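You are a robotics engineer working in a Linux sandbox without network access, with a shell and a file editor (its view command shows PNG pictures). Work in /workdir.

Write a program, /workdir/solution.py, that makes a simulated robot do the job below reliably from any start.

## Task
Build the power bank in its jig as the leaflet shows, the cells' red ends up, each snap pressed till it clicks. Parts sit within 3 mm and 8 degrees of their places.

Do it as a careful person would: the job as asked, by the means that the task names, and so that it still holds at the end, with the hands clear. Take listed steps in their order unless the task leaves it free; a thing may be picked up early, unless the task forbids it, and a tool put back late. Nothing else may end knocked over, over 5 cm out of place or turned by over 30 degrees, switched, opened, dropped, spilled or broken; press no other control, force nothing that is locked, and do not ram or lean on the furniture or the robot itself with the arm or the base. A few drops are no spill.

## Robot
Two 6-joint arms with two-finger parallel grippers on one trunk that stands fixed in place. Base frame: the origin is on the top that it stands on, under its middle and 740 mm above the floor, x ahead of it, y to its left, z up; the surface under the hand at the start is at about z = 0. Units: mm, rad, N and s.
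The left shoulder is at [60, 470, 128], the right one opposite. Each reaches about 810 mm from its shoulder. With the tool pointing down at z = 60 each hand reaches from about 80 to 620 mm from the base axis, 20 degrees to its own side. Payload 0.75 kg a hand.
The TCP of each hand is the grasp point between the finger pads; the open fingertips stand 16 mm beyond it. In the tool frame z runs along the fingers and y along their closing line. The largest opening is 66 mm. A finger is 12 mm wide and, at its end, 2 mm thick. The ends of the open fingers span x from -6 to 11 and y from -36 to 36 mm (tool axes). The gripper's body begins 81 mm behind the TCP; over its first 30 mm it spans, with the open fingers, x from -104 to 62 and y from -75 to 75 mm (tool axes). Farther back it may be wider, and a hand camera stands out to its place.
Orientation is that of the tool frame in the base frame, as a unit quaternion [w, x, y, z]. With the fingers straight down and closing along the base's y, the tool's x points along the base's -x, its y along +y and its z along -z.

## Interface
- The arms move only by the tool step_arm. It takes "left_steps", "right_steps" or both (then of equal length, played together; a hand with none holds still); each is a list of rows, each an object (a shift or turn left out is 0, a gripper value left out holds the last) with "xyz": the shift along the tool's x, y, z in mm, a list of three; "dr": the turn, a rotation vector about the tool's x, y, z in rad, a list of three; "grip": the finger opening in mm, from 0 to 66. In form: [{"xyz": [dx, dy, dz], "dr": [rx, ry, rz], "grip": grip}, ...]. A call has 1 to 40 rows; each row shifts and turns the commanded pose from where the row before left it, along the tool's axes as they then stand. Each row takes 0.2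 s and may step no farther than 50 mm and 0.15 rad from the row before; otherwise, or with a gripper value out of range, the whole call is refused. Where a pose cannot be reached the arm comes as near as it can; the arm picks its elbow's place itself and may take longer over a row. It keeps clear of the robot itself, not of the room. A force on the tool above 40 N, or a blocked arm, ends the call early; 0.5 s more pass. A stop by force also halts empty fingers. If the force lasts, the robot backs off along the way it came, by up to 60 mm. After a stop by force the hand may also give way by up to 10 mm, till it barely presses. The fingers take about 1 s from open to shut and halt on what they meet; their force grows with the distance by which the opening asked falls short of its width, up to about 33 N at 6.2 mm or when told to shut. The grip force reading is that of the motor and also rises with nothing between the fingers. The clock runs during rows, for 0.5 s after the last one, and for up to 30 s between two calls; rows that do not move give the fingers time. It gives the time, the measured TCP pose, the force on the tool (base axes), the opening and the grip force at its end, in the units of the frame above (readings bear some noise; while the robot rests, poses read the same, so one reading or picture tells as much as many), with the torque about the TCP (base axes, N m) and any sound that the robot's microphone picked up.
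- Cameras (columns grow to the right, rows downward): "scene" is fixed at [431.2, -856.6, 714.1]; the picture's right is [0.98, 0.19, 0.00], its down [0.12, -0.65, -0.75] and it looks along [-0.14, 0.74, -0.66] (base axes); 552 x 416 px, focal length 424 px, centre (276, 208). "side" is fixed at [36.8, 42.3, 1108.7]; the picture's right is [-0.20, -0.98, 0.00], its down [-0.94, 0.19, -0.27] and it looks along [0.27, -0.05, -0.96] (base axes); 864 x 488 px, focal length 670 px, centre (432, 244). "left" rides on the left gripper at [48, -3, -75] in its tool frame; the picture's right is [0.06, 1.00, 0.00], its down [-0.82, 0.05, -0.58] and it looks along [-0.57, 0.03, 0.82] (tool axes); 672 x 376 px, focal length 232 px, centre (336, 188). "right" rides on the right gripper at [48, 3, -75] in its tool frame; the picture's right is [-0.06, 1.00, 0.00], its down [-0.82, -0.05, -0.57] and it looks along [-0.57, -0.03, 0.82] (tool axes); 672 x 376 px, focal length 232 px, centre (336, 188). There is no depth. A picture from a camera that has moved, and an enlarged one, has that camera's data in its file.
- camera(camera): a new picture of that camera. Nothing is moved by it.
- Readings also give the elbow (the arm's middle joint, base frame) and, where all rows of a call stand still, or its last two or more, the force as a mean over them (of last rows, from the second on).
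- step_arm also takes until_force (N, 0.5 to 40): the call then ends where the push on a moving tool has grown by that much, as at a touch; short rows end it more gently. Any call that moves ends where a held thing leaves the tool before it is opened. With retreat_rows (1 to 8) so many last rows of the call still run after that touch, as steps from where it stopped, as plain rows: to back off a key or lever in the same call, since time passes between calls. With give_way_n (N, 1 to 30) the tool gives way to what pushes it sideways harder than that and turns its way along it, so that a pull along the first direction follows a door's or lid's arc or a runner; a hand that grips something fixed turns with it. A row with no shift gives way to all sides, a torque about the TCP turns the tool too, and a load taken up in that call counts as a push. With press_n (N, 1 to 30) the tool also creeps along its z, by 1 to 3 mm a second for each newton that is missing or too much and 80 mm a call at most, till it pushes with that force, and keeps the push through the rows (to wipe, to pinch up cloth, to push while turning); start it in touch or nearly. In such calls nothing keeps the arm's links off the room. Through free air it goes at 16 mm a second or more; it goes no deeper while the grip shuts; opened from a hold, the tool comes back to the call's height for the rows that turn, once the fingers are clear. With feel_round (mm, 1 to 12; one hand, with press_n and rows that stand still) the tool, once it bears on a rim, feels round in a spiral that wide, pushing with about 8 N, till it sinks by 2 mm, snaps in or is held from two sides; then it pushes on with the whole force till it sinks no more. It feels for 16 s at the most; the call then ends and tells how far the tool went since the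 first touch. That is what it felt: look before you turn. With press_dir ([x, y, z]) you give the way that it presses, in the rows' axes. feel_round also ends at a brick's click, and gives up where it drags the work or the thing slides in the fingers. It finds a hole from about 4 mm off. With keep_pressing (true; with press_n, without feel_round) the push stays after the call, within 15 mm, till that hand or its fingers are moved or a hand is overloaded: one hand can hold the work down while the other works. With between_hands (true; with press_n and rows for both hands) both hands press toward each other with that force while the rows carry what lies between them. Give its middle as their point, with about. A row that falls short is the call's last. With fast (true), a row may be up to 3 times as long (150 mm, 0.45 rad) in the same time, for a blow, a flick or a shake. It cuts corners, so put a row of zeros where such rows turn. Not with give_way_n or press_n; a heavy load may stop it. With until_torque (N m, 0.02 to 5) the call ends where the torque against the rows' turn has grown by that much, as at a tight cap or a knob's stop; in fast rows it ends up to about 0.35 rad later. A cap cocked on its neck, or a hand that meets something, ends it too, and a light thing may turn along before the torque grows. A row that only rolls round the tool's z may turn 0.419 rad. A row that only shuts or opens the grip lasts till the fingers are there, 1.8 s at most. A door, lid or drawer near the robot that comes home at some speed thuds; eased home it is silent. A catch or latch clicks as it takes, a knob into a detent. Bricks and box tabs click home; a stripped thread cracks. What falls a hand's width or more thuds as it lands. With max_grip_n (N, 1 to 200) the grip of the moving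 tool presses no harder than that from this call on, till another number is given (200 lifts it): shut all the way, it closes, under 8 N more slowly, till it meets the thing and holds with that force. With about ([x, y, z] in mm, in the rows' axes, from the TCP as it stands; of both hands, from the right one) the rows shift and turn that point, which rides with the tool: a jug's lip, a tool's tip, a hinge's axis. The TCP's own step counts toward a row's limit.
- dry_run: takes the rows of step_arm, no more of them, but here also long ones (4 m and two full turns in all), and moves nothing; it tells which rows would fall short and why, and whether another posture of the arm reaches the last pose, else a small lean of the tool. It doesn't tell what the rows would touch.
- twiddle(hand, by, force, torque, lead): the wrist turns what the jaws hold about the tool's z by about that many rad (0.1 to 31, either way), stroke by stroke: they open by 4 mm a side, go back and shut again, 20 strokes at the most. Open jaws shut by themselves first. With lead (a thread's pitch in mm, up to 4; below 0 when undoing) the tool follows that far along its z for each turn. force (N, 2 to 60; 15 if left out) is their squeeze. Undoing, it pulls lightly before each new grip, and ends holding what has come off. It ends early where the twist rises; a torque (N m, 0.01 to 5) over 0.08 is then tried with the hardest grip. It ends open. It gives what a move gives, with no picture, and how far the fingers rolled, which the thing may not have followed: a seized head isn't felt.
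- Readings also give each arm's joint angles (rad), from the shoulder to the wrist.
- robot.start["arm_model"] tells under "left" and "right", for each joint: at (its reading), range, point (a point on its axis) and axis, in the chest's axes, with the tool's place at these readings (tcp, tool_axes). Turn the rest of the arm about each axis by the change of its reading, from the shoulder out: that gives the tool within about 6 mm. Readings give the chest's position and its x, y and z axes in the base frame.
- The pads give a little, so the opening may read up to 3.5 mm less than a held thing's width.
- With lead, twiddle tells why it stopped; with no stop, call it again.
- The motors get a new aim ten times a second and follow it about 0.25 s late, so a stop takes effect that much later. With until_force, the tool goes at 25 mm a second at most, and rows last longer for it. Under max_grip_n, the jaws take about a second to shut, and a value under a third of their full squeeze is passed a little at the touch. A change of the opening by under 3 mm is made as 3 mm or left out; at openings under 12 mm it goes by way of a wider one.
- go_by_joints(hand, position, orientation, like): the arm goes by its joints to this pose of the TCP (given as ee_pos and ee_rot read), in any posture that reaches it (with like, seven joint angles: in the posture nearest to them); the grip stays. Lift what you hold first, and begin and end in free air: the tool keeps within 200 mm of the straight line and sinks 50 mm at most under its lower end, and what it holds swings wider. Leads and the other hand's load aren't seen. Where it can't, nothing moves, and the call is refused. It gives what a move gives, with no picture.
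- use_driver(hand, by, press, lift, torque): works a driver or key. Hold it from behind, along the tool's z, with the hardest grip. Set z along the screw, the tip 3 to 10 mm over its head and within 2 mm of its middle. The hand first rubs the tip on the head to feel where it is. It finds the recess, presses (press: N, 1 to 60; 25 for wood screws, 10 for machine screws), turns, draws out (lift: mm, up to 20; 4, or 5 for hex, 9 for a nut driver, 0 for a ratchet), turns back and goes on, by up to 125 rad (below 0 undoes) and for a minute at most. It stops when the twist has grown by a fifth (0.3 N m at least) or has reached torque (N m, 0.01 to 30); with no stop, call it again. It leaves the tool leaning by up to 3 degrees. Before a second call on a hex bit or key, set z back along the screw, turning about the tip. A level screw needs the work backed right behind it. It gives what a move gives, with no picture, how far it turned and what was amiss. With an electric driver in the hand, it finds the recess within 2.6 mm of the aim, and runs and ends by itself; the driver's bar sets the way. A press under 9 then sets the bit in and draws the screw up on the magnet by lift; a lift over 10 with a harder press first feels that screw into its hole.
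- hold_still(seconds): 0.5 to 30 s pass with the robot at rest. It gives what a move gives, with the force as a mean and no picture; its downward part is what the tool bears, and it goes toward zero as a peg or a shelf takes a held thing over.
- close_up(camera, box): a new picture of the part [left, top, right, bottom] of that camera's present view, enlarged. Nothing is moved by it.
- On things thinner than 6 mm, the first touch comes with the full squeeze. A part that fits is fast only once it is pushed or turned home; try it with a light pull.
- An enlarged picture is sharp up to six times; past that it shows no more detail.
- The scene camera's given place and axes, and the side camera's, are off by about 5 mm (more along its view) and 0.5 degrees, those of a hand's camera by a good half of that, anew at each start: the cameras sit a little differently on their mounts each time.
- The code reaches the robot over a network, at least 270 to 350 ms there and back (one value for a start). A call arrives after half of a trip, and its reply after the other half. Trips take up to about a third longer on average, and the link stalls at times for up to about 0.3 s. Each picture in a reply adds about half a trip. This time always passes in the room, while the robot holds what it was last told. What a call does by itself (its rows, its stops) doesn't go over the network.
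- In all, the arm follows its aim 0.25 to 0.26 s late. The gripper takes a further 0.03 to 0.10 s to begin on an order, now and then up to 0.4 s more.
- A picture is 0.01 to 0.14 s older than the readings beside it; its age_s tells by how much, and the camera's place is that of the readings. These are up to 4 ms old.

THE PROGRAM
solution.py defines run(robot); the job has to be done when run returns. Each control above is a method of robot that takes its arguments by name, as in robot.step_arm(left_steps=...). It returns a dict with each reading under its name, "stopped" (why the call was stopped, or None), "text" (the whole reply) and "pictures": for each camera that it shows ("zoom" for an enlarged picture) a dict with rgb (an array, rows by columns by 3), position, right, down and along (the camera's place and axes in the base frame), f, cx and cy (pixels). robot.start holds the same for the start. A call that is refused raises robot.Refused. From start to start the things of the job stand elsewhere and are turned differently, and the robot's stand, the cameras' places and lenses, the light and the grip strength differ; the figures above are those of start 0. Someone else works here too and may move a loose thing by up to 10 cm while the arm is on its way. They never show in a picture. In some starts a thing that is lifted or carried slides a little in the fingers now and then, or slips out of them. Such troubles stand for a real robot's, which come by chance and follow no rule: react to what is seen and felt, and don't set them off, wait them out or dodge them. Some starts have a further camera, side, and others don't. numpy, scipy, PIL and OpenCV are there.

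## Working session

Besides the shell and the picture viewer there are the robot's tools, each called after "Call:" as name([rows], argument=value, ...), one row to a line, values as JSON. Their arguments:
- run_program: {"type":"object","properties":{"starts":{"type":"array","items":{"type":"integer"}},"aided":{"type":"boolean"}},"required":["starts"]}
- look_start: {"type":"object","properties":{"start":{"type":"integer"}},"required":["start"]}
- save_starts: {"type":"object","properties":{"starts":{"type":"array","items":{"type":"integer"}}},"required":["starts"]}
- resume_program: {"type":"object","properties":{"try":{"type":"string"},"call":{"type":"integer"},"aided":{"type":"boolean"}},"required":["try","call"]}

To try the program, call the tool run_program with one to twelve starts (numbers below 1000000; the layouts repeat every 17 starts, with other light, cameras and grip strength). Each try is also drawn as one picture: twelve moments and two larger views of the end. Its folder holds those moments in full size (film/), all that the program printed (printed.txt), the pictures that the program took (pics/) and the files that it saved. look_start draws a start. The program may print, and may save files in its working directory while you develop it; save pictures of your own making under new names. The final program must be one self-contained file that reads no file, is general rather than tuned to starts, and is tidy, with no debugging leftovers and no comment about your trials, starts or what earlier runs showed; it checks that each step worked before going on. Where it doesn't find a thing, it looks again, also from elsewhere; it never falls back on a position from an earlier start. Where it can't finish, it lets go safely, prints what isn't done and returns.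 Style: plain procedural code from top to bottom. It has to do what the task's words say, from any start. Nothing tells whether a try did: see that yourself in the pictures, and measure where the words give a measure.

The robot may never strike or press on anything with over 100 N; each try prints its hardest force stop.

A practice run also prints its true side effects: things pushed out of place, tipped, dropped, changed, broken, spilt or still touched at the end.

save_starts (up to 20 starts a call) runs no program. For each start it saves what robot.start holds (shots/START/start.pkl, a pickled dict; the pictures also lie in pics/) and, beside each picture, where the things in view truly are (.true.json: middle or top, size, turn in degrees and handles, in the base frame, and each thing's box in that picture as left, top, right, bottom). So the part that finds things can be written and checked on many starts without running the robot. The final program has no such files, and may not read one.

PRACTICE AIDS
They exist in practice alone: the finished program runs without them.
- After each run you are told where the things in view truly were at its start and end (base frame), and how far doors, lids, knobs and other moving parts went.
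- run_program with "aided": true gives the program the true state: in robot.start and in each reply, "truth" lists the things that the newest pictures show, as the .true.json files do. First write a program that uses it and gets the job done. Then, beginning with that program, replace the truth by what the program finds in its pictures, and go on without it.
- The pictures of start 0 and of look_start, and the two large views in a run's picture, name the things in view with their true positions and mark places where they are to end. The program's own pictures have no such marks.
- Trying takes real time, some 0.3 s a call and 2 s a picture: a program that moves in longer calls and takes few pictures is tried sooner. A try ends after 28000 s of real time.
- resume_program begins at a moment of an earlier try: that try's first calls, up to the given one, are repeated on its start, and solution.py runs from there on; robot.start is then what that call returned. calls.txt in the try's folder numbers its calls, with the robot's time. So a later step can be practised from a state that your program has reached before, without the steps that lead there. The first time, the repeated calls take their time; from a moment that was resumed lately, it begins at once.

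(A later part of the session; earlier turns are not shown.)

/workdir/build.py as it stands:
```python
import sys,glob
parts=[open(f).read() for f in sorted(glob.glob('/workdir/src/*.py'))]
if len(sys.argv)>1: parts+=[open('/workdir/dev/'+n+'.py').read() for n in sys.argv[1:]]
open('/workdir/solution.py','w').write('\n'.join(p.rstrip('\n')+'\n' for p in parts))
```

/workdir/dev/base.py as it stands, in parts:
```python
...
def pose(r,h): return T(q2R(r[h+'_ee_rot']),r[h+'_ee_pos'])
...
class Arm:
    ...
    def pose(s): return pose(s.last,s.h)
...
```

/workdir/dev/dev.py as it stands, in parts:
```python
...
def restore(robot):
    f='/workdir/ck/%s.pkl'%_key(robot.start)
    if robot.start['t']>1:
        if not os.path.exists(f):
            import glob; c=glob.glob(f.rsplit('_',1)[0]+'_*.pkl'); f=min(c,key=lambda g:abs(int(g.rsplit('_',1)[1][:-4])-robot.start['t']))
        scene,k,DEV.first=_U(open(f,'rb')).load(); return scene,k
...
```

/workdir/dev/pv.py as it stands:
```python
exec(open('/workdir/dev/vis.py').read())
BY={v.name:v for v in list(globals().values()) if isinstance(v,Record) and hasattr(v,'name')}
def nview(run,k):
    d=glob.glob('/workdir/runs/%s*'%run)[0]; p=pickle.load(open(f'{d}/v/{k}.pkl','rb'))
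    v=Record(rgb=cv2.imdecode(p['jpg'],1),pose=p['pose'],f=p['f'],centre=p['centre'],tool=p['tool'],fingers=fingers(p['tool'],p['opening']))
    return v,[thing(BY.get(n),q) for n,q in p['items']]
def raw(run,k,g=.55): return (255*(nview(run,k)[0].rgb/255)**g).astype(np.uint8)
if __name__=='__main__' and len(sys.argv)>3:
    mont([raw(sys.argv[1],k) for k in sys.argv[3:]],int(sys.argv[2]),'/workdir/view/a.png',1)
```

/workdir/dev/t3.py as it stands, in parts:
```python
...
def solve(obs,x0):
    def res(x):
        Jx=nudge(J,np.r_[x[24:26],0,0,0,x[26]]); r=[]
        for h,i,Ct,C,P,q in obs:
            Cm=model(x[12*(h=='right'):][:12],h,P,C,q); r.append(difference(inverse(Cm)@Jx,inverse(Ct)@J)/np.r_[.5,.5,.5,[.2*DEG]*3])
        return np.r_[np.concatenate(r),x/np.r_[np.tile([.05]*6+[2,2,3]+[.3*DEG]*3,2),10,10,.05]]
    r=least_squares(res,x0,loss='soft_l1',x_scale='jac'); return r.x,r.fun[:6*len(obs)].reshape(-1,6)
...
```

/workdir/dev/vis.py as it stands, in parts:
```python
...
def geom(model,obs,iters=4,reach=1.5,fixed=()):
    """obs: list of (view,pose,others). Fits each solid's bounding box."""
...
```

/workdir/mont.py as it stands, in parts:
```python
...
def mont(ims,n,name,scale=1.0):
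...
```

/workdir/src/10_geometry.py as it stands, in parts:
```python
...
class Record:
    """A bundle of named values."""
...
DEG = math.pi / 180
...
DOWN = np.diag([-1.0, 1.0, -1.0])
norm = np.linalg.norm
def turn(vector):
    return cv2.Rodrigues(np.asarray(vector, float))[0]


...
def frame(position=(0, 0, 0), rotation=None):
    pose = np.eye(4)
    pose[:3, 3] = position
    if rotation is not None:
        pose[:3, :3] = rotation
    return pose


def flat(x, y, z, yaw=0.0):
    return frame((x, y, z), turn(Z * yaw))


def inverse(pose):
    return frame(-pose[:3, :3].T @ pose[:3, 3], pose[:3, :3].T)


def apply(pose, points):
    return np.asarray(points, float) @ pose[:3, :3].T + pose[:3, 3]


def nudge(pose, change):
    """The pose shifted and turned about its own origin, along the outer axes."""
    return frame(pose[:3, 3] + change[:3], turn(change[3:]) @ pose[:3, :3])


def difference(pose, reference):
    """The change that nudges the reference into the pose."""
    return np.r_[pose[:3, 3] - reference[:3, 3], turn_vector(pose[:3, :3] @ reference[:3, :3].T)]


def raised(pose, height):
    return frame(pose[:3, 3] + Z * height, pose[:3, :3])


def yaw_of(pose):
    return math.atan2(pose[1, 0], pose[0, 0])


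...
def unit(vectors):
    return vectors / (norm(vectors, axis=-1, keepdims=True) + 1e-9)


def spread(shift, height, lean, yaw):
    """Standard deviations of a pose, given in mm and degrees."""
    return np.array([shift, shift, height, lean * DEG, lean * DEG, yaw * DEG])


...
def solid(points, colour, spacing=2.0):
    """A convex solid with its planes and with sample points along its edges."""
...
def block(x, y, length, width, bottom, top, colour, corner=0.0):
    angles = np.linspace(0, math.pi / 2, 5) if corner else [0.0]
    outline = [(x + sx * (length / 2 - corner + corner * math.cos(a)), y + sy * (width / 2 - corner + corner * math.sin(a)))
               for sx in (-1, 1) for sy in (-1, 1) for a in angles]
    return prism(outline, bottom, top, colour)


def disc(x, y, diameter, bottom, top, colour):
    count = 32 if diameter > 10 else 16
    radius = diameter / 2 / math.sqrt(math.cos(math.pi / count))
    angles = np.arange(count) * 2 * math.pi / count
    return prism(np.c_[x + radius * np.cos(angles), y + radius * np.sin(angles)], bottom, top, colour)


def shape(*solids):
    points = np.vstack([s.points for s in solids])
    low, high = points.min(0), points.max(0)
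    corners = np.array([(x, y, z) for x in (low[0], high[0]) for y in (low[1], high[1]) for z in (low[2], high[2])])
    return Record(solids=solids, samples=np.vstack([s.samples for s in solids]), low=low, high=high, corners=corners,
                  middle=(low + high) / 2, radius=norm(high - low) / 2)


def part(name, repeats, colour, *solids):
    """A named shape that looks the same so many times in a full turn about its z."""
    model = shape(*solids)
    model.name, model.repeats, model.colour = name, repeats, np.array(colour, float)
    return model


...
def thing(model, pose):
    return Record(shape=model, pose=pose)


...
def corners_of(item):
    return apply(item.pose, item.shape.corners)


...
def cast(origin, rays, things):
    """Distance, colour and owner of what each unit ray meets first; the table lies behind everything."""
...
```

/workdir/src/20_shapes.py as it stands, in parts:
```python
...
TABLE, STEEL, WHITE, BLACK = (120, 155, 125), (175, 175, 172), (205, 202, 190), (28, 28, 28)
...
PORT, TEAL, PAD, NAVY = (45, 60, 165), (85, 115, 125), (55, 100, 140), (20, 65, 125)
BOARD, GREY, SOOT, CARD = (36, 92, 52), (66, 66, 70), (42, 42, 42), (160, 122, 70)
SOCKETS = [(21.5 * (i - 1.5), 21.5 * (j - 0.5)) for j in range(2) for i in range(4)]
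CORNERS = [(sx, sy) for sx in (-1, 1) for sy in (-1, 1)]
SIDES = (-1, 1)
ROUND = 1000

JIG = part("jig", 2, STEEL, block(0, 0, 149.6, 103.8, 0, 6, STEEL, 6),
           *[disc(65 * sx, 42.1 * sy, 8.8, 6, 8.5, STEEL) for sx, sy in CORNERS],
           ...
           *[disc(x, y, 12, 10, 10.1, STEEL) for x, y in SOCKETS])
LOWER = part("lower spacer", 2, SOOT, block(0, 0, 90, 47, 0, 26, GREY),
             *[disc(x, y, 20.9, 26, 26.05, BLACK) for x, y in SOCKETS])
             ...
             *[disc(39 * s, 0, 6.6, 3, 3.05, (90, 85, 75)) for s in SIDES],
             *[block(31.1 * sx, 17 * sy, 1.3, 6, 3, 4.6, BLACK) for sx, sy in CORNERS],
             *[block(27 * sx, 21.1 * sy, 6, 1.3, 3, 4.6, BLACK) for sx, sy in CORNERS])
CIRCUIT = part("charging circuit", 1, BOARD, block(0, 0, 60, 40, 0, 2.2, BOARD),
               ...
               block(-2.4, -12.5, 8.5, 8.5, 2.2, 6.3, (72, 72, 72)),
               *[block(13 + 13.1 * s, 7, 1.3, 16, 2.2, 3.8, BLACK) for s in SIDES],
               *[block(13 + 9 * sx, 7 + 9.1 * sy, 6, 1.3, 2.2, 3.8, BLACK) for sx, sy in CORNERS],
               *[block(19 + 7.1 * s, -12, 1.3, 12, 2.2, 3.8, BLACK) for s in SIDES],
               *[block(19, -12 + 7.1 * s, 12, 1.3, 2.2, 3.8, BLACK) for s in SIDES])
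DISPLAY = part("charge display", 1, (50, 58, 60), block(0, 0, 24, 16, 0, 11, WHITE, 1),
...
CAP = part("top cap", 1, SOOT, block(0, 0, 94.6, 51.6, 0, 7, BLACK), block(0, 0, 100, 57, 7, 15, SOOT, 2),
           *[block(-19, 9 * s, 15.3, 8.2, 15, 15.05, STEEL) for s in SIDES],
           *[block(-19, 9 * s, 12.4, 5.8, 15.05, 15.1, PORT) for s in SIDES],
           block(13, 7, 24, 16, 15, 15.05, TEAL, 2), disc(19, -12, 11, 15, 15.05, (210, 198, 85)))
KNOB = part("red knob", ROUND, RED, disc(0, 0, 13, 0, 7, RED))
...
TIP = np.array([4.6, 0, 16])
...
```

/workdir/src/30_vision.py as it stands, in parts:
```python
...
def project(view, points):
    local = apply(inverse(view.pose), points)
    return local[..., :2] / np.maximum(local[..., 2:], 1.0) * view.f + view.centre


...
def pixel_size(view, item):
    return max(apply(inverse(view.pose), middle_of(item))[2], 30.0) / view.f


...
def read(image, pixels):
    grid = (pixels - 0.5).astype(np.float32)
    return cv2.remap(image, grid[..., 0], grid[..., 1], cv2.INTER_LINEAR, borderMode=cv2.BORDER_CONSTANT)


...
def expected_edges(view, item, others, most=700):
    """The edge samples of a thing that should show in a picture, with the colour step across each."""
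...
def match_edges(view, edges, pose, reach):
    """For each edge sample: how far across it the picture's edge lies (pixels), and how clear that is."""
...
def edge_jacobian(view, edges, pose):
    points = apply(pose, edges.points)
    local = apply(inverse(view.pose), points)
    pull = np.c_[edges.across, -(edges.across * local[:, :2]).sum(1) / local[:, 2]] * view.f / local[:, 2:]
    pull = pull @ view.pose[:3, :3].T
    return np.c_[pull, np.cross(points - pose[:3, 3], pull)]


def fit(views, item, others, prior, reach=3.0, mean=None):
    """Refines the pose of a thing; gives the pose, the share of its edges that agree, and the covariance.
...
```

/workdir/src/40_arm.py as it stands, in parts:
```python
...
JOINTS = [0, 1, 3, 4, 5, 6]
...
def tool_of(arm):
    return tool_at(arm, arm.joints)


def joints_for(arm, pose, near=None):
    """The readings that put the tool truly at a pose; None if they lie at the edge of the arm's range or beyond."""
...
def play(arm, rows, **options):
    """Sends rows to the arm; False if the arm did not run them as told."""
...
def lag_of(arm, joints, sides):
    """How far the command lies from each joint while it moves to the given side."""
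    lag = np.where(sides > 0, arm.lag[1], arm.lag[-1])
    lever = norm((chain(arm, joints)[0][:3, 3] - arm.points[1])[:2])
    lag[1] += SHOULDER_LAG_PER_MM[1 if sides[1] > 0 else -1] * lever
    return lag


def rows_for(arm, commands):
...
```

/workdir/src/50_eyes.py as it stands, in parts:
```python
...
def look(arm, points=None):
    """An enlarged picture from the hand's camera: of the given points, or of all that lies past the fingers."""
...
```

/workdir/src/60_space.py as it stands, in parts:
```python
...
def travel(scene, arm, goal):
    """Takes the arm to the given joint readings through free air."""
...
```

View /workdir/view/b.png

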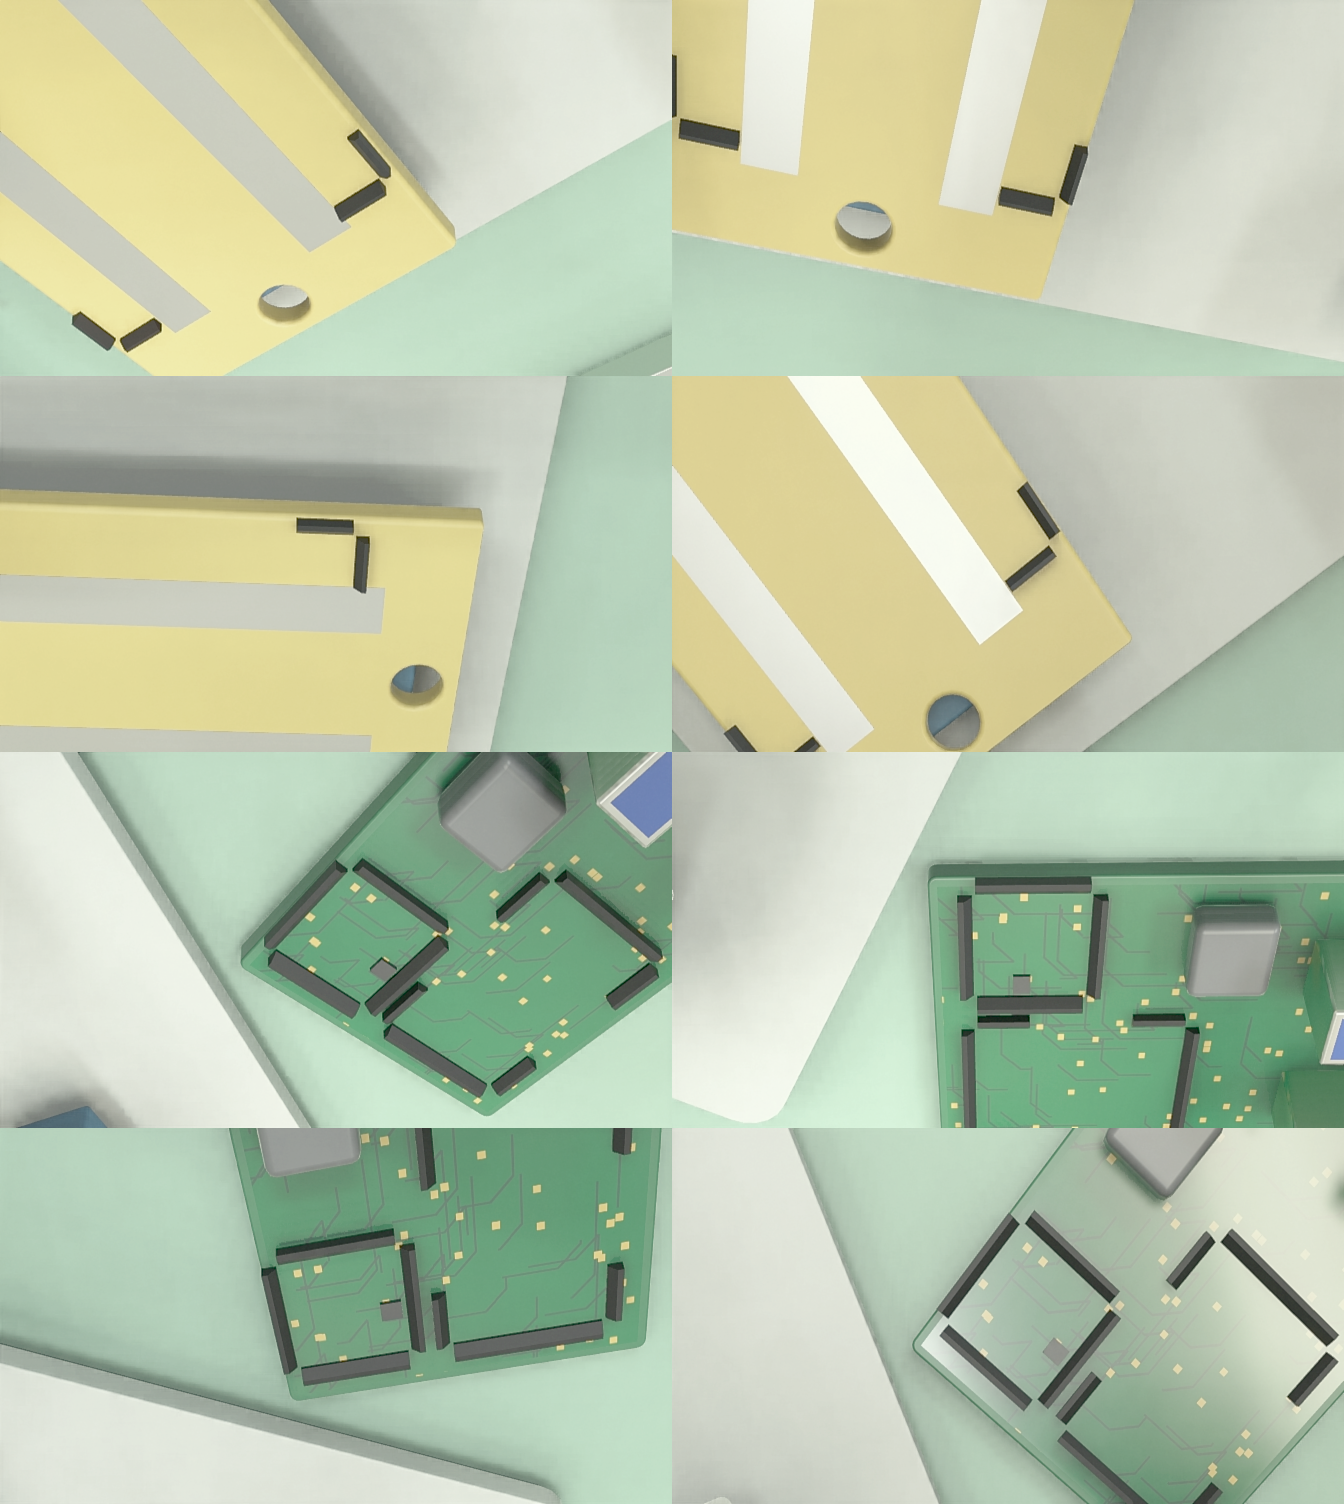

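View /workdir/view/a.png

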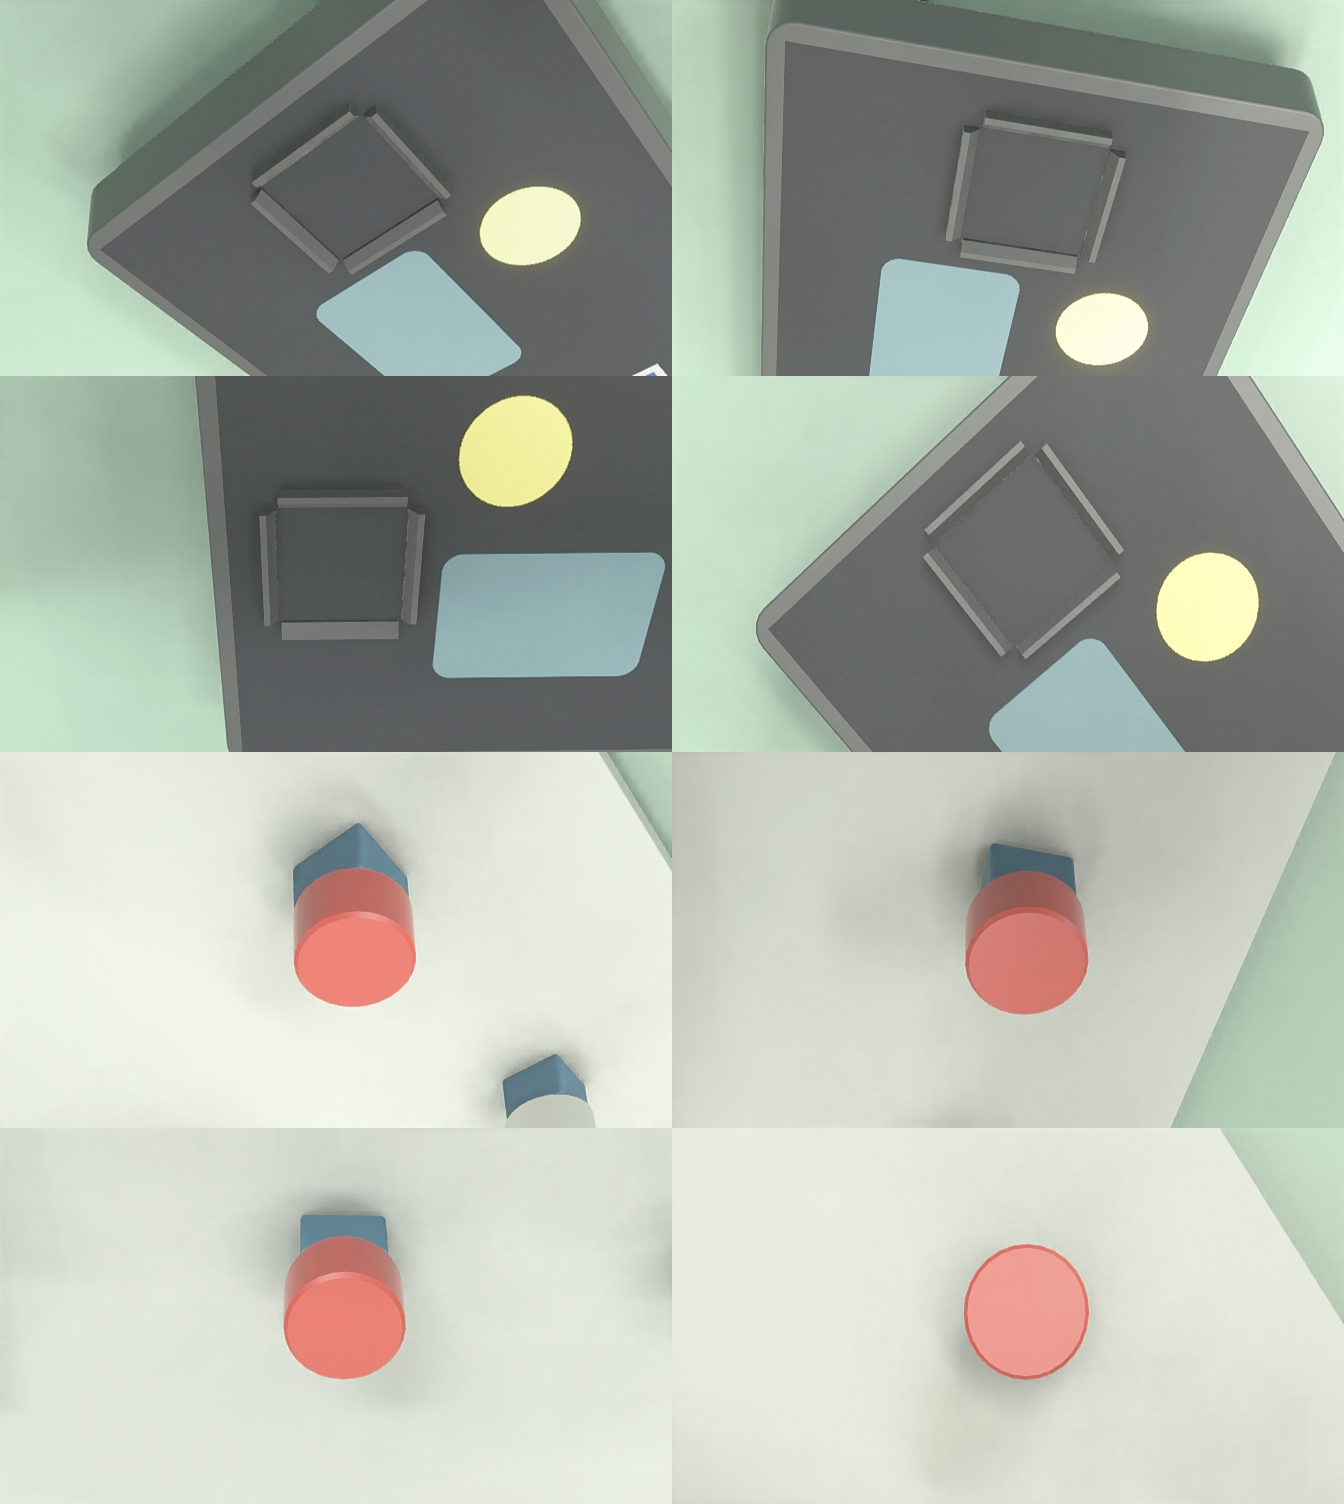

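```bash
cd /workdir && cat >> dev/pv.py <<'E'
def wire(view,item,box=None,k=3,g=.55,others=(),col=(255,0,0)):
    im=(255*(view.rgb/255)**g).astype(np.uint8); x0,y0,x1,y1=box or (0,0,im.shape[1],im.shape[0])
    im=cv2.resize(im[y0:y1,x0:x1],None,fx=k,fy=k,interpolation=cv2.INTER_CUBIC)
    s=item.shape.samples; P=apply(item.pose,np.vstack([s[:,:3]+s[:,3:6]*f for f in (-.25,.25)])); eye=view.pose[:3,3]
    d=cast(eye,unit(P-eye),[item]+list(others))[0]; vis=d>norm(P-eye,axis=1)-.05
    for u in (project(view,P[vis])-[x0,y0])*k-.5: cv2.circle(im,(int(u[0]*8),int(u[1]*8)),8,col,-1,8,3)
    return im
E
cat > /tmp/a.py <<'E'
__name__='x'
exec(open('/workdir/dev/pv.py').read())
def rib(x,y,heading,inner,length,z,colour,thick=1.5,height=1.8,bevel=0.9,rise=1.5):
    section=[(0,0),(0,height-rise),(bevel,height),(thick,height),(thick,0)]
    return solid(apply(flat(x,y,z,heading*DEG),[(inner+d,s*length/2,h) for d,h in section for s in SIDES]),colour)
C=part('top cap',1,SOOT,*CAP.solids,*[rib(36,0,h,6.8,13,15,(70,70,70)) for h in (0,90,180,270)])
obs=[]
for k in (37,39,41,43,38,40,42,44):
    v,it=nview('014',k); r=fit([v],thing(CAP,it[0].pose),[],spread(2,2,1,1),1.0); obs.append((v,r.pose,[]))
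mont([wire(v,thing(C,p),(200,50,500,300),2) for v,p,_ in obs[4:]],2,'view/a.png',1)
m,poses=geom(CAP,obs[:4],fixed=[(1,[0,1,3,4,5])])
E
OPENBLAS_NUM_THREADS=1 python3 /tmp/a.py
```

```text
0 c -0.05 -0.17 size 94.50 51.57 z -0.64 7.00  sd [1.8 0.4 0.9 0.5 0.5 1.8]
1 c 0.00 0.00 size 100.00 57.00 z 7.16 15.00  sd [0.  0.  0.1 0.  0.  0. ]
2 c -19.12 -9.09 size 15.35 8.24 z 15.00 15.22  sd [0.1 0.1 1.8 0.1 0.1 0.1]
3 c -19.11 8.97 size 15.38 8.34 z 15.00 15.27  sd [0.1 0.1 1.8 0.1 0.1 0.1]
4 c -19.00 -9.00 size 12.40 5.80 z 15.05 15.10  sd [1.8 1.8 1.8 1.8 1.8 1.8]
5 c -19.00 9.00 size 12.40 5.80 z 15.05 15.10  sd [1.8 1.8 1.8 1.8 1.8 1.8]
6 c 13.05 6.95 size 24.31 16.32 z 15.00 15.29  sd [0.1 0.  1.8 0.1 0.1 0.1]
7 c 19.01 -12.15 size 11.30 11.36 z 15.00 15.21  sd [0.1 0.1 1.8 0.1 0.1 0.1]
```

View /workdir/view/a.png

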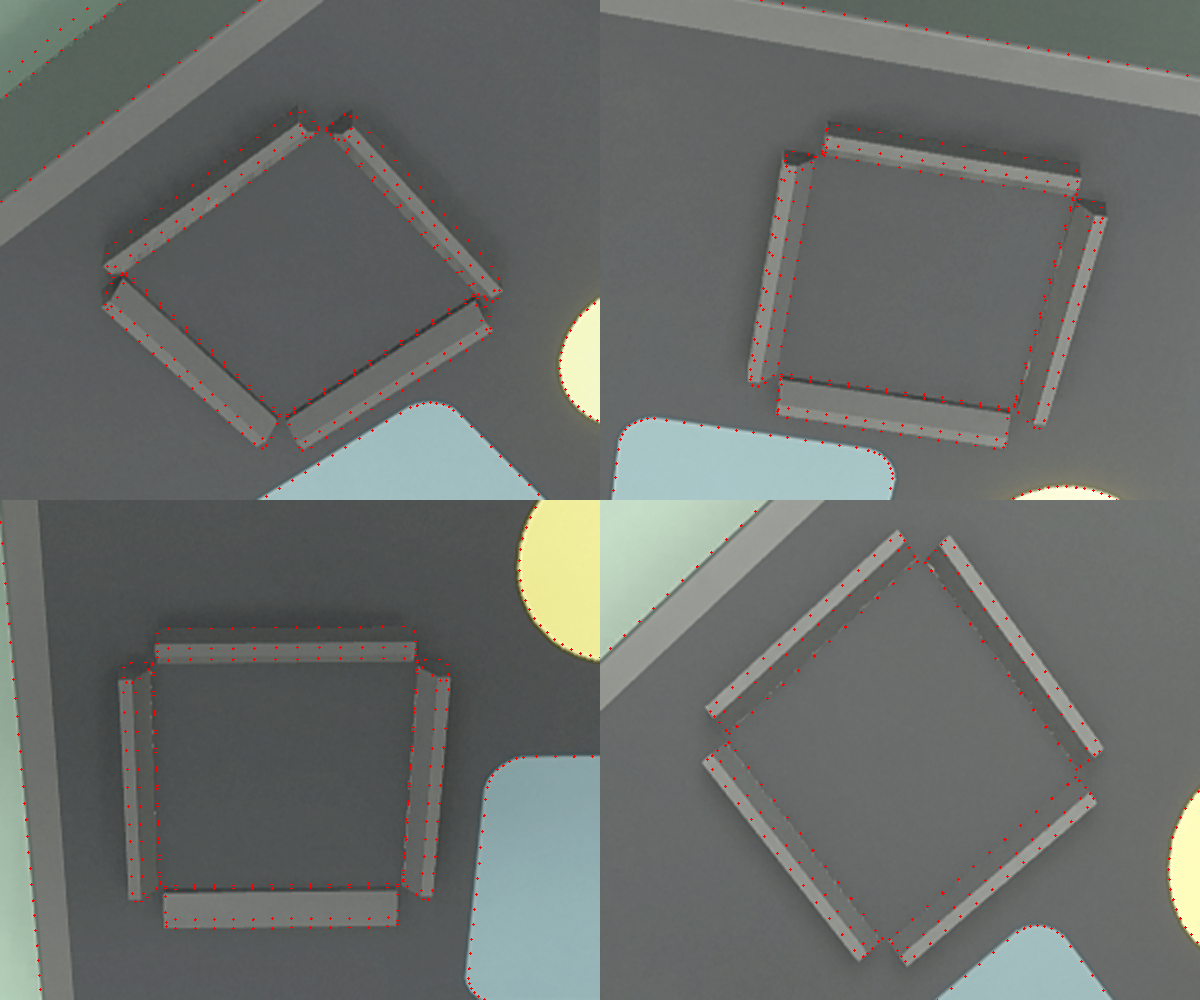

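```bash
cd /workdir && python3 - <<'E'
s=open('src/10_geometry.py').read()
s=s.replace('''def shape(*solids):''','''def wall(x, y, heading, length, section, colour):
    """A straight wall that lies from (x, y) toward the heading, with a section of (distance, height) points."""
    return solid(apply(flat(x, y, 0, heading * DEG), [(d, s * length / 2, z) for d, z in section for s in (-1, 1)]), colour)


def rib(x, y, heading, inner, length, z, colour):
    return wall(x, y, heading, length, np.add([(0, 0), (0, 0.3), (0.9, 1.8), (1.6, 1.8), (1.6, 0)], (inner + 0.3, z)), colour)


def shape(*solids):''')
open('src/10_geometry.py','w').write(s)
s=open('src/20_shapes.py').read()
a=s.index('JIG = part'); b=s.index('LOWER = part')
s=s[:a]+'''QUARTERS = (0, 90, 180, 270)
LIP = np.array([(0.3, 10), (0.3, 19.5), (1.2, 21), (1.7, 21), (2.6, 19.5), (2.6, 10)])

JIG = part("jig", 2, STEEL, block(0, 0, 149.6, 103.8, 0, 6, STEEL, 6),
           *[disc(65 * sx, 42.1 * sy, 8.8, 6, 8.5, STEEL) for sx, sy in CORNERS],
           *[block(0, 34.7 * s, 88, 9.2, 6, 14.5, STEEL) for s in SIDES],
           *[block(56.2 * s, 0, 9.2, 48, 6, 14.5, STEEL) for s in SIDES],
           block(0, 0, 99.6, 56.6, 6, 10, (50, 50, 50), 3),
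           *[block(0, 26.6 * s, 96, 3.4, 10, 16, BLACK) for s in SIDES],
           *[block(48.1 * s, 0, 3.4, 53, 10, 16, BLACK) for s in SIDES],
           *[wall(0, 0, heading, 93 if heading % 180 else 50, LIP + (23.5 if heading % 180 else 45, 0), BLACK) for heading in QUARTERS],
           *[disc(x, y, 12, 10, 10.1, STEEL) for x, y in SOCKETS])
'''+s[b:]
s=s.replace('''             *[block(31.1 * sx, 17 * sy, 1.3, 6, 3, 4.6, BLACK) for sx, sy in CORNERS],
             *[block(27 * sx, 21.1 * sy, 6, 1.3, 3, 4.6, BLACK) for sx, sy in CORNERS])''','''             *[rib(0, 17 * s, heading, 30, 6, 3, BLACK) for s in SIDES for heading in (0, 180)],
             *[rib(27 * s, 0, heading, 20, 6, 3, BLACK) for s in SIDES for heading in (90, 270)])''')
s=s.replace('''               *[block(13 + 13.1 * s, 7, 1.3, 16, 2.2, 3.8, BLACK) for s in SIDES],
               *[block(13 + 9 * sx, 7 + 9.1 * sy, 6, 1.3, 2.2, 3.8, BLACK) for sx, sy in CORNERS],
               *[block(19 + 7.1 * s, -12, 1.3, 12, 2.2, 3.8, BLACK) for s in SIDES],
               *[block(19, -12 + 7.1 * s, 12, 1.3, 2.2, 3.8, BLACK) for s in SIDES])''','''               *[rib(13, 7, heading, 12, 16, 2.2, BLACK) for heading in (0, 180)],
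               *[rib(13 + 9 * s, 7, heading, 8, 6, 2.2, BLACK) for s in SIDES for heading in (90, 270)],
               *[rib(19, -12, heading, 6, 12, 2.2, BLACK) for heading in QUARTERS])''')
s=s.replace('''           *[block(-19, 9 * s, 15.3, 8.2, 15, 15.05, STEEL) for s in SIDES],
           *[block(-19, 9 * s, 12.4, 5.8, 15.05, 15.1, PORT) for s in SIDES],
           block(13, 7, 24, 16, 15, 15.05, TEAL, 2), disc(19, -12, 11, 15, 15.05, (210, 198, 85)))''','''           *[block(-19, 9 * s, 15.2, 8.2, 15.1, 15.2, STEEL) for s in SIDES],
           *[block(-19, 9 * s, 12.4, 5.8, 15.2, 15.3, PORT) for s in SIDES],
           block(13, 7, 24, 16, 15.1, 15.2, TEAL, 2), disc(19, -12, 11, 15.1, 15.2, (210, 198, 85)),
           *[rib(36, 0, heading, 6.5, 13, 15, SOOT) for heading in QUARTERS])''')
s=s.replace("ROUND = 1000\n\nQUARTERS","ROUND = 1000\nQUARTERS")
open('src/20_shapes.py','w').write(s)
E
cat > /tmp/a.py <<'E'
__name__='x'
exec(open('/workdir/dev/pv.py').read())
ims=[]
for k,box in ((2,(230,20,530,220)),(11,(230,40,530,240)),(3,(250,80,550,280)),(5,(280,60,580,260)),(14,(220,110,520,310)),(32,(200,60,500,260))):
    v,it=nview('014',k); r=fit([v],it[0],[],spread(.3,.3,.2,.2),.8); ims.append(wire(v,thing(it[0].shape,r.pose),box,2.2,.5))
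mont(ims,2,'view/a.png',1)
E
OPENBLAS_NUM_THREADS=1 python3 /tmp/a.py
```

```text
(no output)
```

View /workdir/view/a.png

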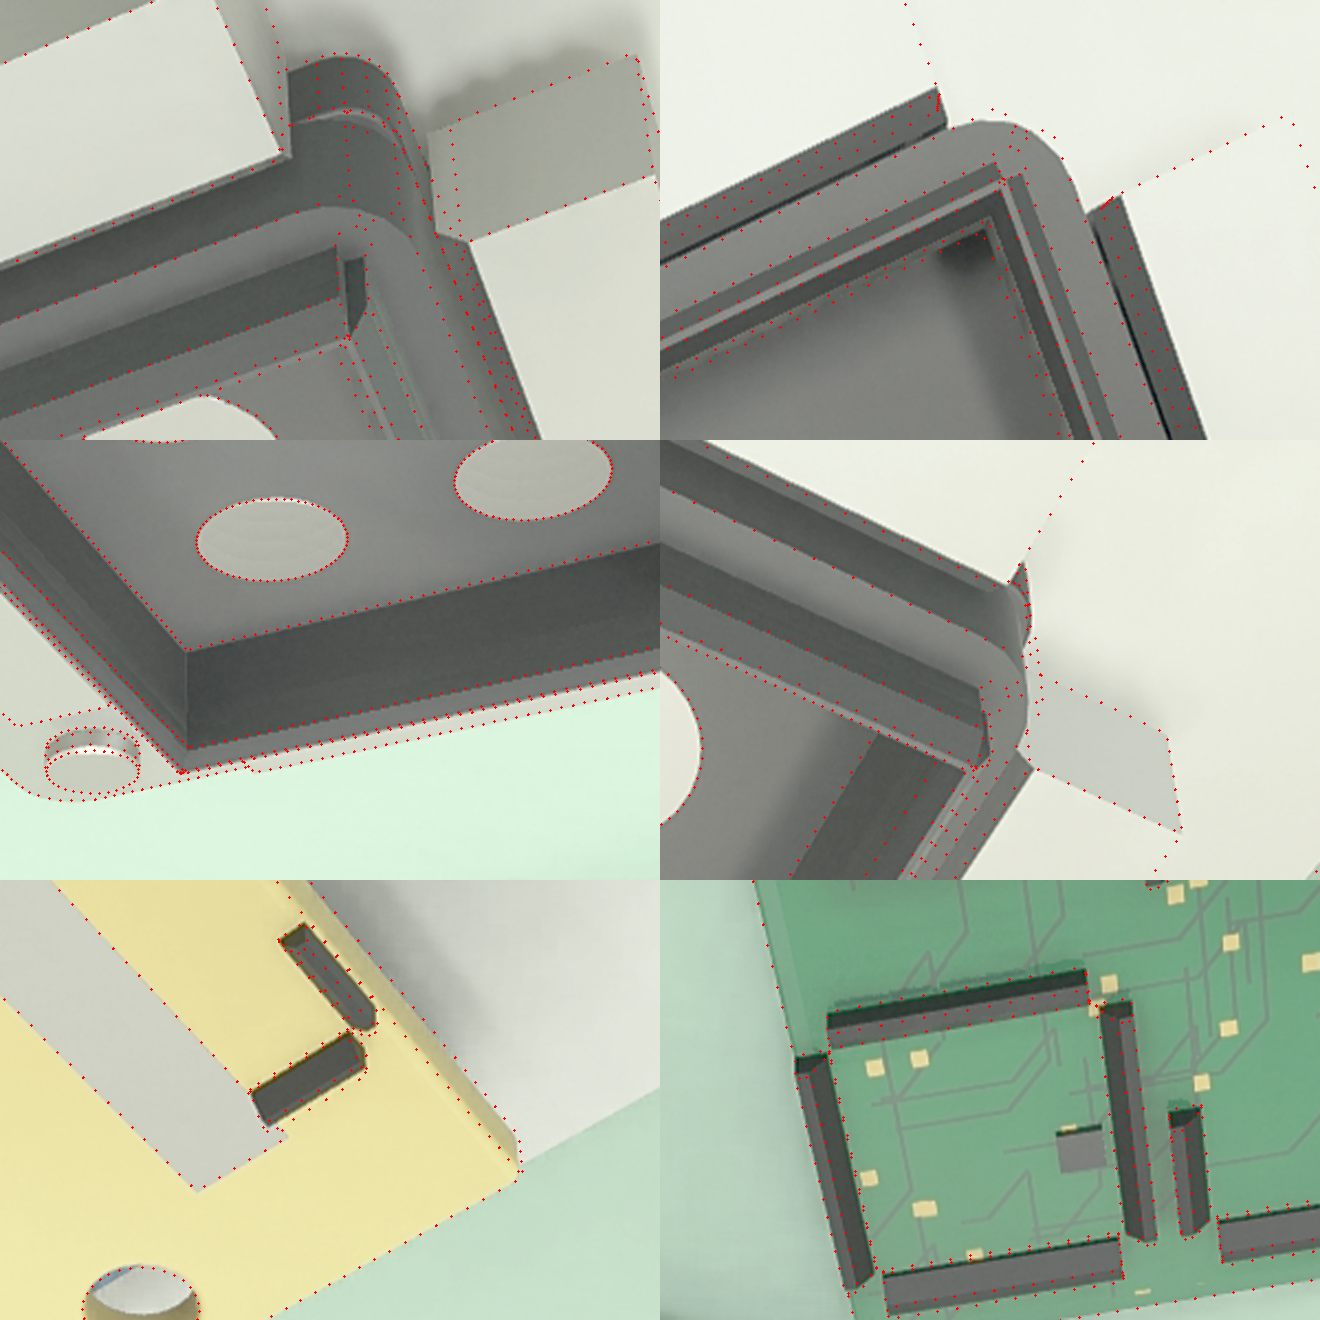

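```bash
cd /workdir && cat >> dev/pv.py <<'E'
from scipy.spatial import cKDTree
def pfit(make,p0,obs,reaches=(1.0,.7,.5,.4),sd=1.0,pose_sd=None):
    """obs: list of (view,pose,others)"""
    names=list(p0); p=np.array([p0[n] for n in names],float); first=p.copy(); n=len(p)
    obs=[(Record(**{**vars(v),'rgb':v.rgb.astype(np.float32),'slopes':{}}),q,o) for v,q,o in obs]; poses=[o[1] for o in obs]
    for reach in reaches:
        m=make(**dict(zip(names,p))); S=m.samples; D=[]
        key=lambda S:np.c_[S[:,:3],.05*(S[:,6:9]+S[:,9:])]
        for k in range(n):
            S2=make(**dict(zip(names,p+1e-3*np.eye(n)[k]))).samples; d,j=cKDTree(key(S2)).query(key(S)); D.append((S2[j,:3]-S[:,:3])/1e-3*(d<.01)[:,None])
        D=np.array(D); tree=cKDTree(S[:,:3]); N=n+6*len(obs); H=np.zeros((N,N)); g=np.zeros(N); tot=0
        for k,(v,_,oth) in enumerate(obs):
            e=expected_edges(v,thing(m,poses[k]),oth,most=5000)
            if e is None: continue
            sp=max(2,reach/pixel_size(v,thing(m,poses[k]))); off,cl=match_edges(v,e,poses[k],sp); Jp=edge_jacobian(v,e,poses[k]); i=tree.query(e.points)[1]
            J=np.zeros((len(i),N)); J[:,:n]=np.einsum('knc,nc->nk',D[:,i],Jp[:,:3]@poses[k][:3,:3]); J[:,n+6*k:n+6*k+6]=Jp
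            w=e.weight*cl*(cl>.12)/(1+(off/(.5*sp))**2); H+=J.T@(J*w[:,None]); g+=J.T@(w*off); tot+=w.sum()
            H[n+6*k:n+6*k+6,n+6*k:n+6*k+6]+=np.diag(1/(spread(1,1,.5,.5) if pose_sd is None else pose_sd)**2)
        H[range(n),range(n)]+=1/sd**2; g[:n]-=(p-first)/sd**2
        dx=np.linalg.solve(H,g); p+=dx[:n]; poses=[nudge(q,dx[n+6*k:n+6*k+6]) for k,q in enumerate(poses)]
    s=np.sqrt(np.diag(np.linalg.inv(H)))[:n]
    print(round(tot),', '.join('%s=%.2f(%.2f)'%x for x in zip(names,p,s))); return make(**dict(zip(names,p))),poses
E
cat > /tmp/a.py <<'E'
__name__='x'
exec(open('/workdir/dev/pv.py').read())
def make(px,py,pz,sx_,sy_,sd_,sz,wi,wb,wo,wz,wl,cx,cz,li,lb,lt,lo,lz,ly,fz,dd):
    WALL=np.array([(wi,pz),(wi,wl),(wb,wz),(wo,wz),(wo,pz)]); LIP=np.array([(li,fz),(li,ly),(lb,lz),(lt,lz),(lo,ly),(lo,fz)])
    return part("jig", 2, STEEL, block(0, 0, px,py, 0, pz, STEEL, 6),
           *[disc(sx_ * sx, sy_ * sy, sd_, pz, sz, STEEL) for sx, sy in CORNERS],
           *[wall(0,0,h,88 if h%180 else 48,WALL+(23.5 if h%180 else 45,0),STEEL) for h in QUARTERS],
           block(0, 0, 90+2*cx, 47+2*cx, pz, fz, (50, 50, 50), 3),
           *[wall(0,0,h,94 if h%180 else 51,np.array([(2,fz),(2,cz),(cx,cz),(cx,fz)])+(23.5 if h%180 else 45,0),SOOT) for h in QUARTERS],
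           *[wall(0, 0, h, 93 if h % 180 else 50, LIP + (23.5 if h % 180 else 45, 0), BLACK) for h in QUARTERS],
           *[disc(x, y, dd, fz, fz+.1, STEEL) for x, y in SOCKETS])
obs=[]
for k in range(1,13):
    v,it=nview('014',k); r=fit([v],it[0],[],spread(.3,.3,.2,.2),.8); obs.append((v,r.pose,[]))
m,poses=pfit(make,dict(px=149.6,py=103.8,pz=6,sx_=65,sy_=42.1,sd_=8.8,sz=8.5,wi=5.3,wb=7,wo=15.8,wz=14.5,wl=12,cx=5,cz=16,li=.6,lb=1.7,lt=2.1,lo=3.2,lz=21,ly=19,fz=10,dd=12),obs)
mont([wire(obs[k-1][0],thing(m,poses[k-1]),box,2.2,.5) for k,box in ((2,(230,20,530,220)),(11,(230,40,530,240)),(3,(250,80,550,280)),(5,(280,60,580,260)))],2,'view/a.png',1)
E
OPENBLAS_NUM_THREADS=1 python3 /tmp/a.py
```

```text
2936 px=149.96(0.08), py=103.79(0.07), pz=6.17(0.20), sx_=65.11(0.06), sy_=42.08(0.06), sd_=8.59(0.09), sz=8.11(0.22), wi=5.43(0.05), wb=6.90(0.02), wo=15.95(0.02), wz=14.70(0.20), wl=12.19(0.40), cx=4.99(0.02), cz=16.29(0.20), li=0.53(0.02), lb=1.59(0.02), lt=1.61(0.02), lo=2.41(0.03), lz=21.16(0.20), ly=19.44(0.22), fz=10.19(0.20), dd=11.99(0.01)
```

View /workdir/view/a.png

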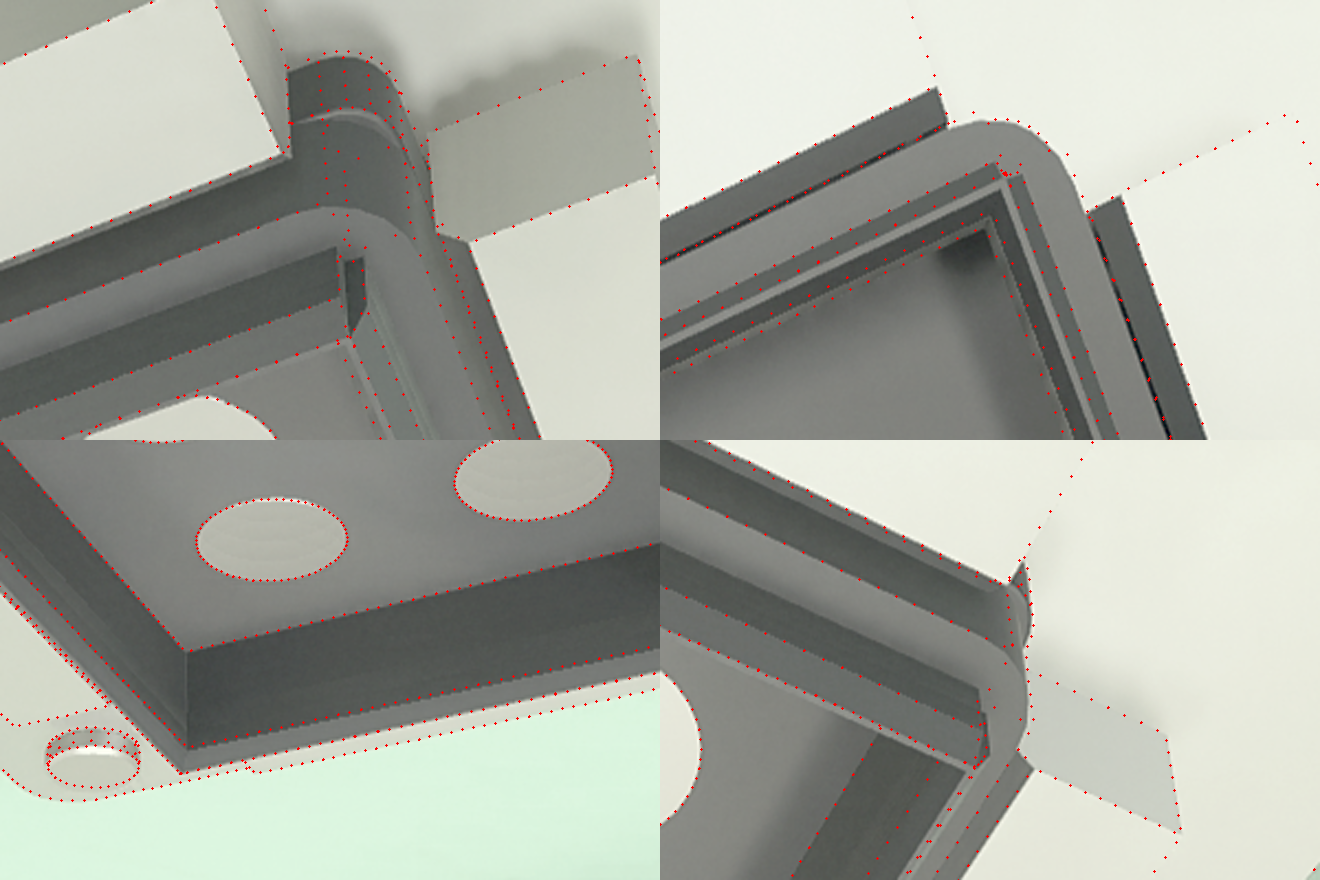

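```bash
cd /workdir && python3 - <<'E'
s=open('src/20_shapes.py').read()
a=s.index('LIP = '); b=s.index('LOWER = part')
s=s[:a]+'''

def surround(length, width, section, colour):
    """Four walls round the footprint of the spacers."""
    return [wall(0, 0, heading, length if heading % 180 else width, np.add(section, (23.5 if heading % 180 else 45, 0)), colour)
            for heading in QUARTERS]


JIG = part("jig", 2, STEEL, block(0, 0, 150, 103.8, 0, 6, STEEL, 6),
           *[disc(65 * sx, 42 * sy, 8.6, 6, 8, STEEL) for sx, sy in CORNERS],
           *surround(88, 48, [(6.9, 6), (6.9, 14.5), (16, 14.5), (16, 6)], STEEL),
           *surround(88, 48, [(5.4, 6), (5.4, 12), (6.9, 14.45), (6.9, 6)], SOOT),
           block(0, 0, 100, 57, 6, 10, (50, 50, 50), 4), *surround(94, 51, [(2, 10), (2, 16), (5, 16), (5, 10)], SOOT),
           *surround(93, 50, [(0.5, 10), (0.5, 19.2), (1.6, 21), (1.9, 21), (2.9, 19.2), (2.9, 10)], BLACK),
           *[disc(x, y, 12, 10, 10.1, STEEL) for x, y in SOCKETS])
'''+s[b:]
open('src/20_shapes.py','w').write(s)
E
cat > dev/e7.py <<'E'
def main(robot):
    scene,first=restore(robot); arm=scene.arms[1]; rec=[]
    P=frame(scene.jig.pose[:3,3]+(0,0,75),turn(Z*(yaw_of(scene.jig.pose)+math.pi))@DOWN)
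    q0=joints_for(arm,P); travel(scene,arm,q0); up=joints_for(arm,raised(P,12),q0)-q0
    c0=q0+lag_of(arm,q0,np.sign(-up)*(abs(up)>.003)+1*(abs(up)<=.003)); jig=scene.jig.pose
    def cmd(cs,tag,rest=1,see=True):
        nonlocal jig
        play(arm,rows_for(arm,cs)+[{}]*rest); e=None
        if see:
            v=look(arm,corners_of(scene.jig)); r=fit([v],thing(JIG,jig),[],spread(3,3,1,1),3); r=fit([v],thing(JIG,r.pose),[],spread(3,3,1,1),1.0)
            e=difference(inverse(r.pose)@v.tool@frame(TIP),inverse(scene.jig.pose)@P@frame(TIP))
        q=np.array(arm.reply['right_joint angles'])[JOINTS]
        m=difference(inverse(scene.jig.pose)@tool_of(arm)@frame(TIP),inverse(scene.jig.pose)@P@frame(TIP))
        rec.append((tag,cs[-1]-c0,q-q0,m,e,arm.reply['right_force']))
    band=np.array([0,-.036,-.014,0,.008,0])
    for name,n,side in (('v3',3,0),('v8',8,0),('s3',3,1),('s8',8,1)):
        top=c0+up+band+side*np.array([-.016,0,0,-.016,0,-.016])
        for i in range(6):
            play(arm,rows_for(arm,[(c0+top)/2,top,top,top-band])); cmd([top-band+(c0-top+band)*(k+1)/n for k in range(n)],name)
    for j in (0,3,4,2,1):
        c=c0.copy(); cmd([top,top,(c0+top)/2,c0],'reset',see=False)
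        for s in [1]*7+[-1]*12:
            c=c+np.eye(6)[j]*s*.0016*(1 if j not in(1,2) else 2.5 if j==1 else 1.5); cmd([c],'j%d'%j,see=False)
    pickle.dump(rec,open('rec.pkl','wb'))
E
python3 build.py dev e7
```

```text
(no output)
```

Call:
resume_program(try="012_start20", call=68)

```text
start 20: the program ran to its end; ended at 408 s after 173 calls; force stops 0; side effects: none; picture: runs/015_start20/film.png
truly, at the start (base frame, mm): round cell middle [74.0, -43.0, 33.0], turned -25.0 degrees; round cell middle [285.0, 246.0, 33.0], turned -76.0 degrees; round cell middle [343.0, 215.0, 33.0], turned 156.0 degrees; round cell middle [410.0, 284.0, 33.0], turned -147.0 degrees; round cell middle [342.0, 145.0, 33.0], turned -58.0 degrees; round cell middle [75.0, 280.0, 33.0], turned -18.0 degrees; round cell middle [86.0, 150.0, 33.0], turned 118.0 degrees; round cell middle [107.0, -123.0, 33.0], turned 145.0 degrees; lower cell spacer middle [325.0, -37.0, 13.0], turned 104.0 degrees; upper cell spacer middle [300.0, 371.0, 11.0], turned 117.0 degrees; contact plate middle [266.0, -216.0, 14.0], turned -90.0 degrees; charging circuit middle [125.0, -200.0, 8.0], turned 29.0 degrees; charge display middle [192.0, -184.0, 18.0], turned -90.0 degrees; torch emitter middle [192.0, -234.0, 18.0], turned -90.0 degrees; blue sleeve middle [413.0, -410.0, 28.0], turned 31.0 degrees; top cap middle [361.0, -160.0, 8.0], turned -101.0 degrees
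truly, at the end (base frame, mm): round cell middle [74.0, -43.0, 33.0], turned -25.0 degrees; round cell middle [285.0, 246.0, 33.0], turned -76.0 degrees; round cell middle [343.0, 215.0, 33.0], turned 156.0 degrees; round cell middle [410.0, 284.0, 33.0], turned -147.0 degrees; round cell middle [342.0, 145.0, 33.0], turned -58.0 degrees; round cell middle [75.0, 280.0, 33.0], turned -18.0 degrees; round cell middle [86.0, 150.0, 33.0], turned 118.0 degrees; round cell middle [107.0, -123.0, 33.0], turned 145.0 degrees; lower cell spacer middle [325.0, -37.0, 13.0], turned 104.0 degrees; upper cell spacer middle [300.0, 371.0, 11.0], turned 117.0 degrees; contact plate middle [266.0, -216.0, 14.0], turned -90.0 degrees; charging circuit middle [125.0, -200.0, 8.0], turned 29.0 degrees; charge display middle [192.0, -184.0, 18.0], turned -90.0 degrees; torch emitter middle [192.0, -234.0, 18.0], turned -90.0 degrees; blue sleeve middle [413.0, -410.0, 28.0], turned 31.0 degrees; top cap middle [361.0, -160.0, 8.0], turned -101.0 degrees
wall 130 cpu 4
```

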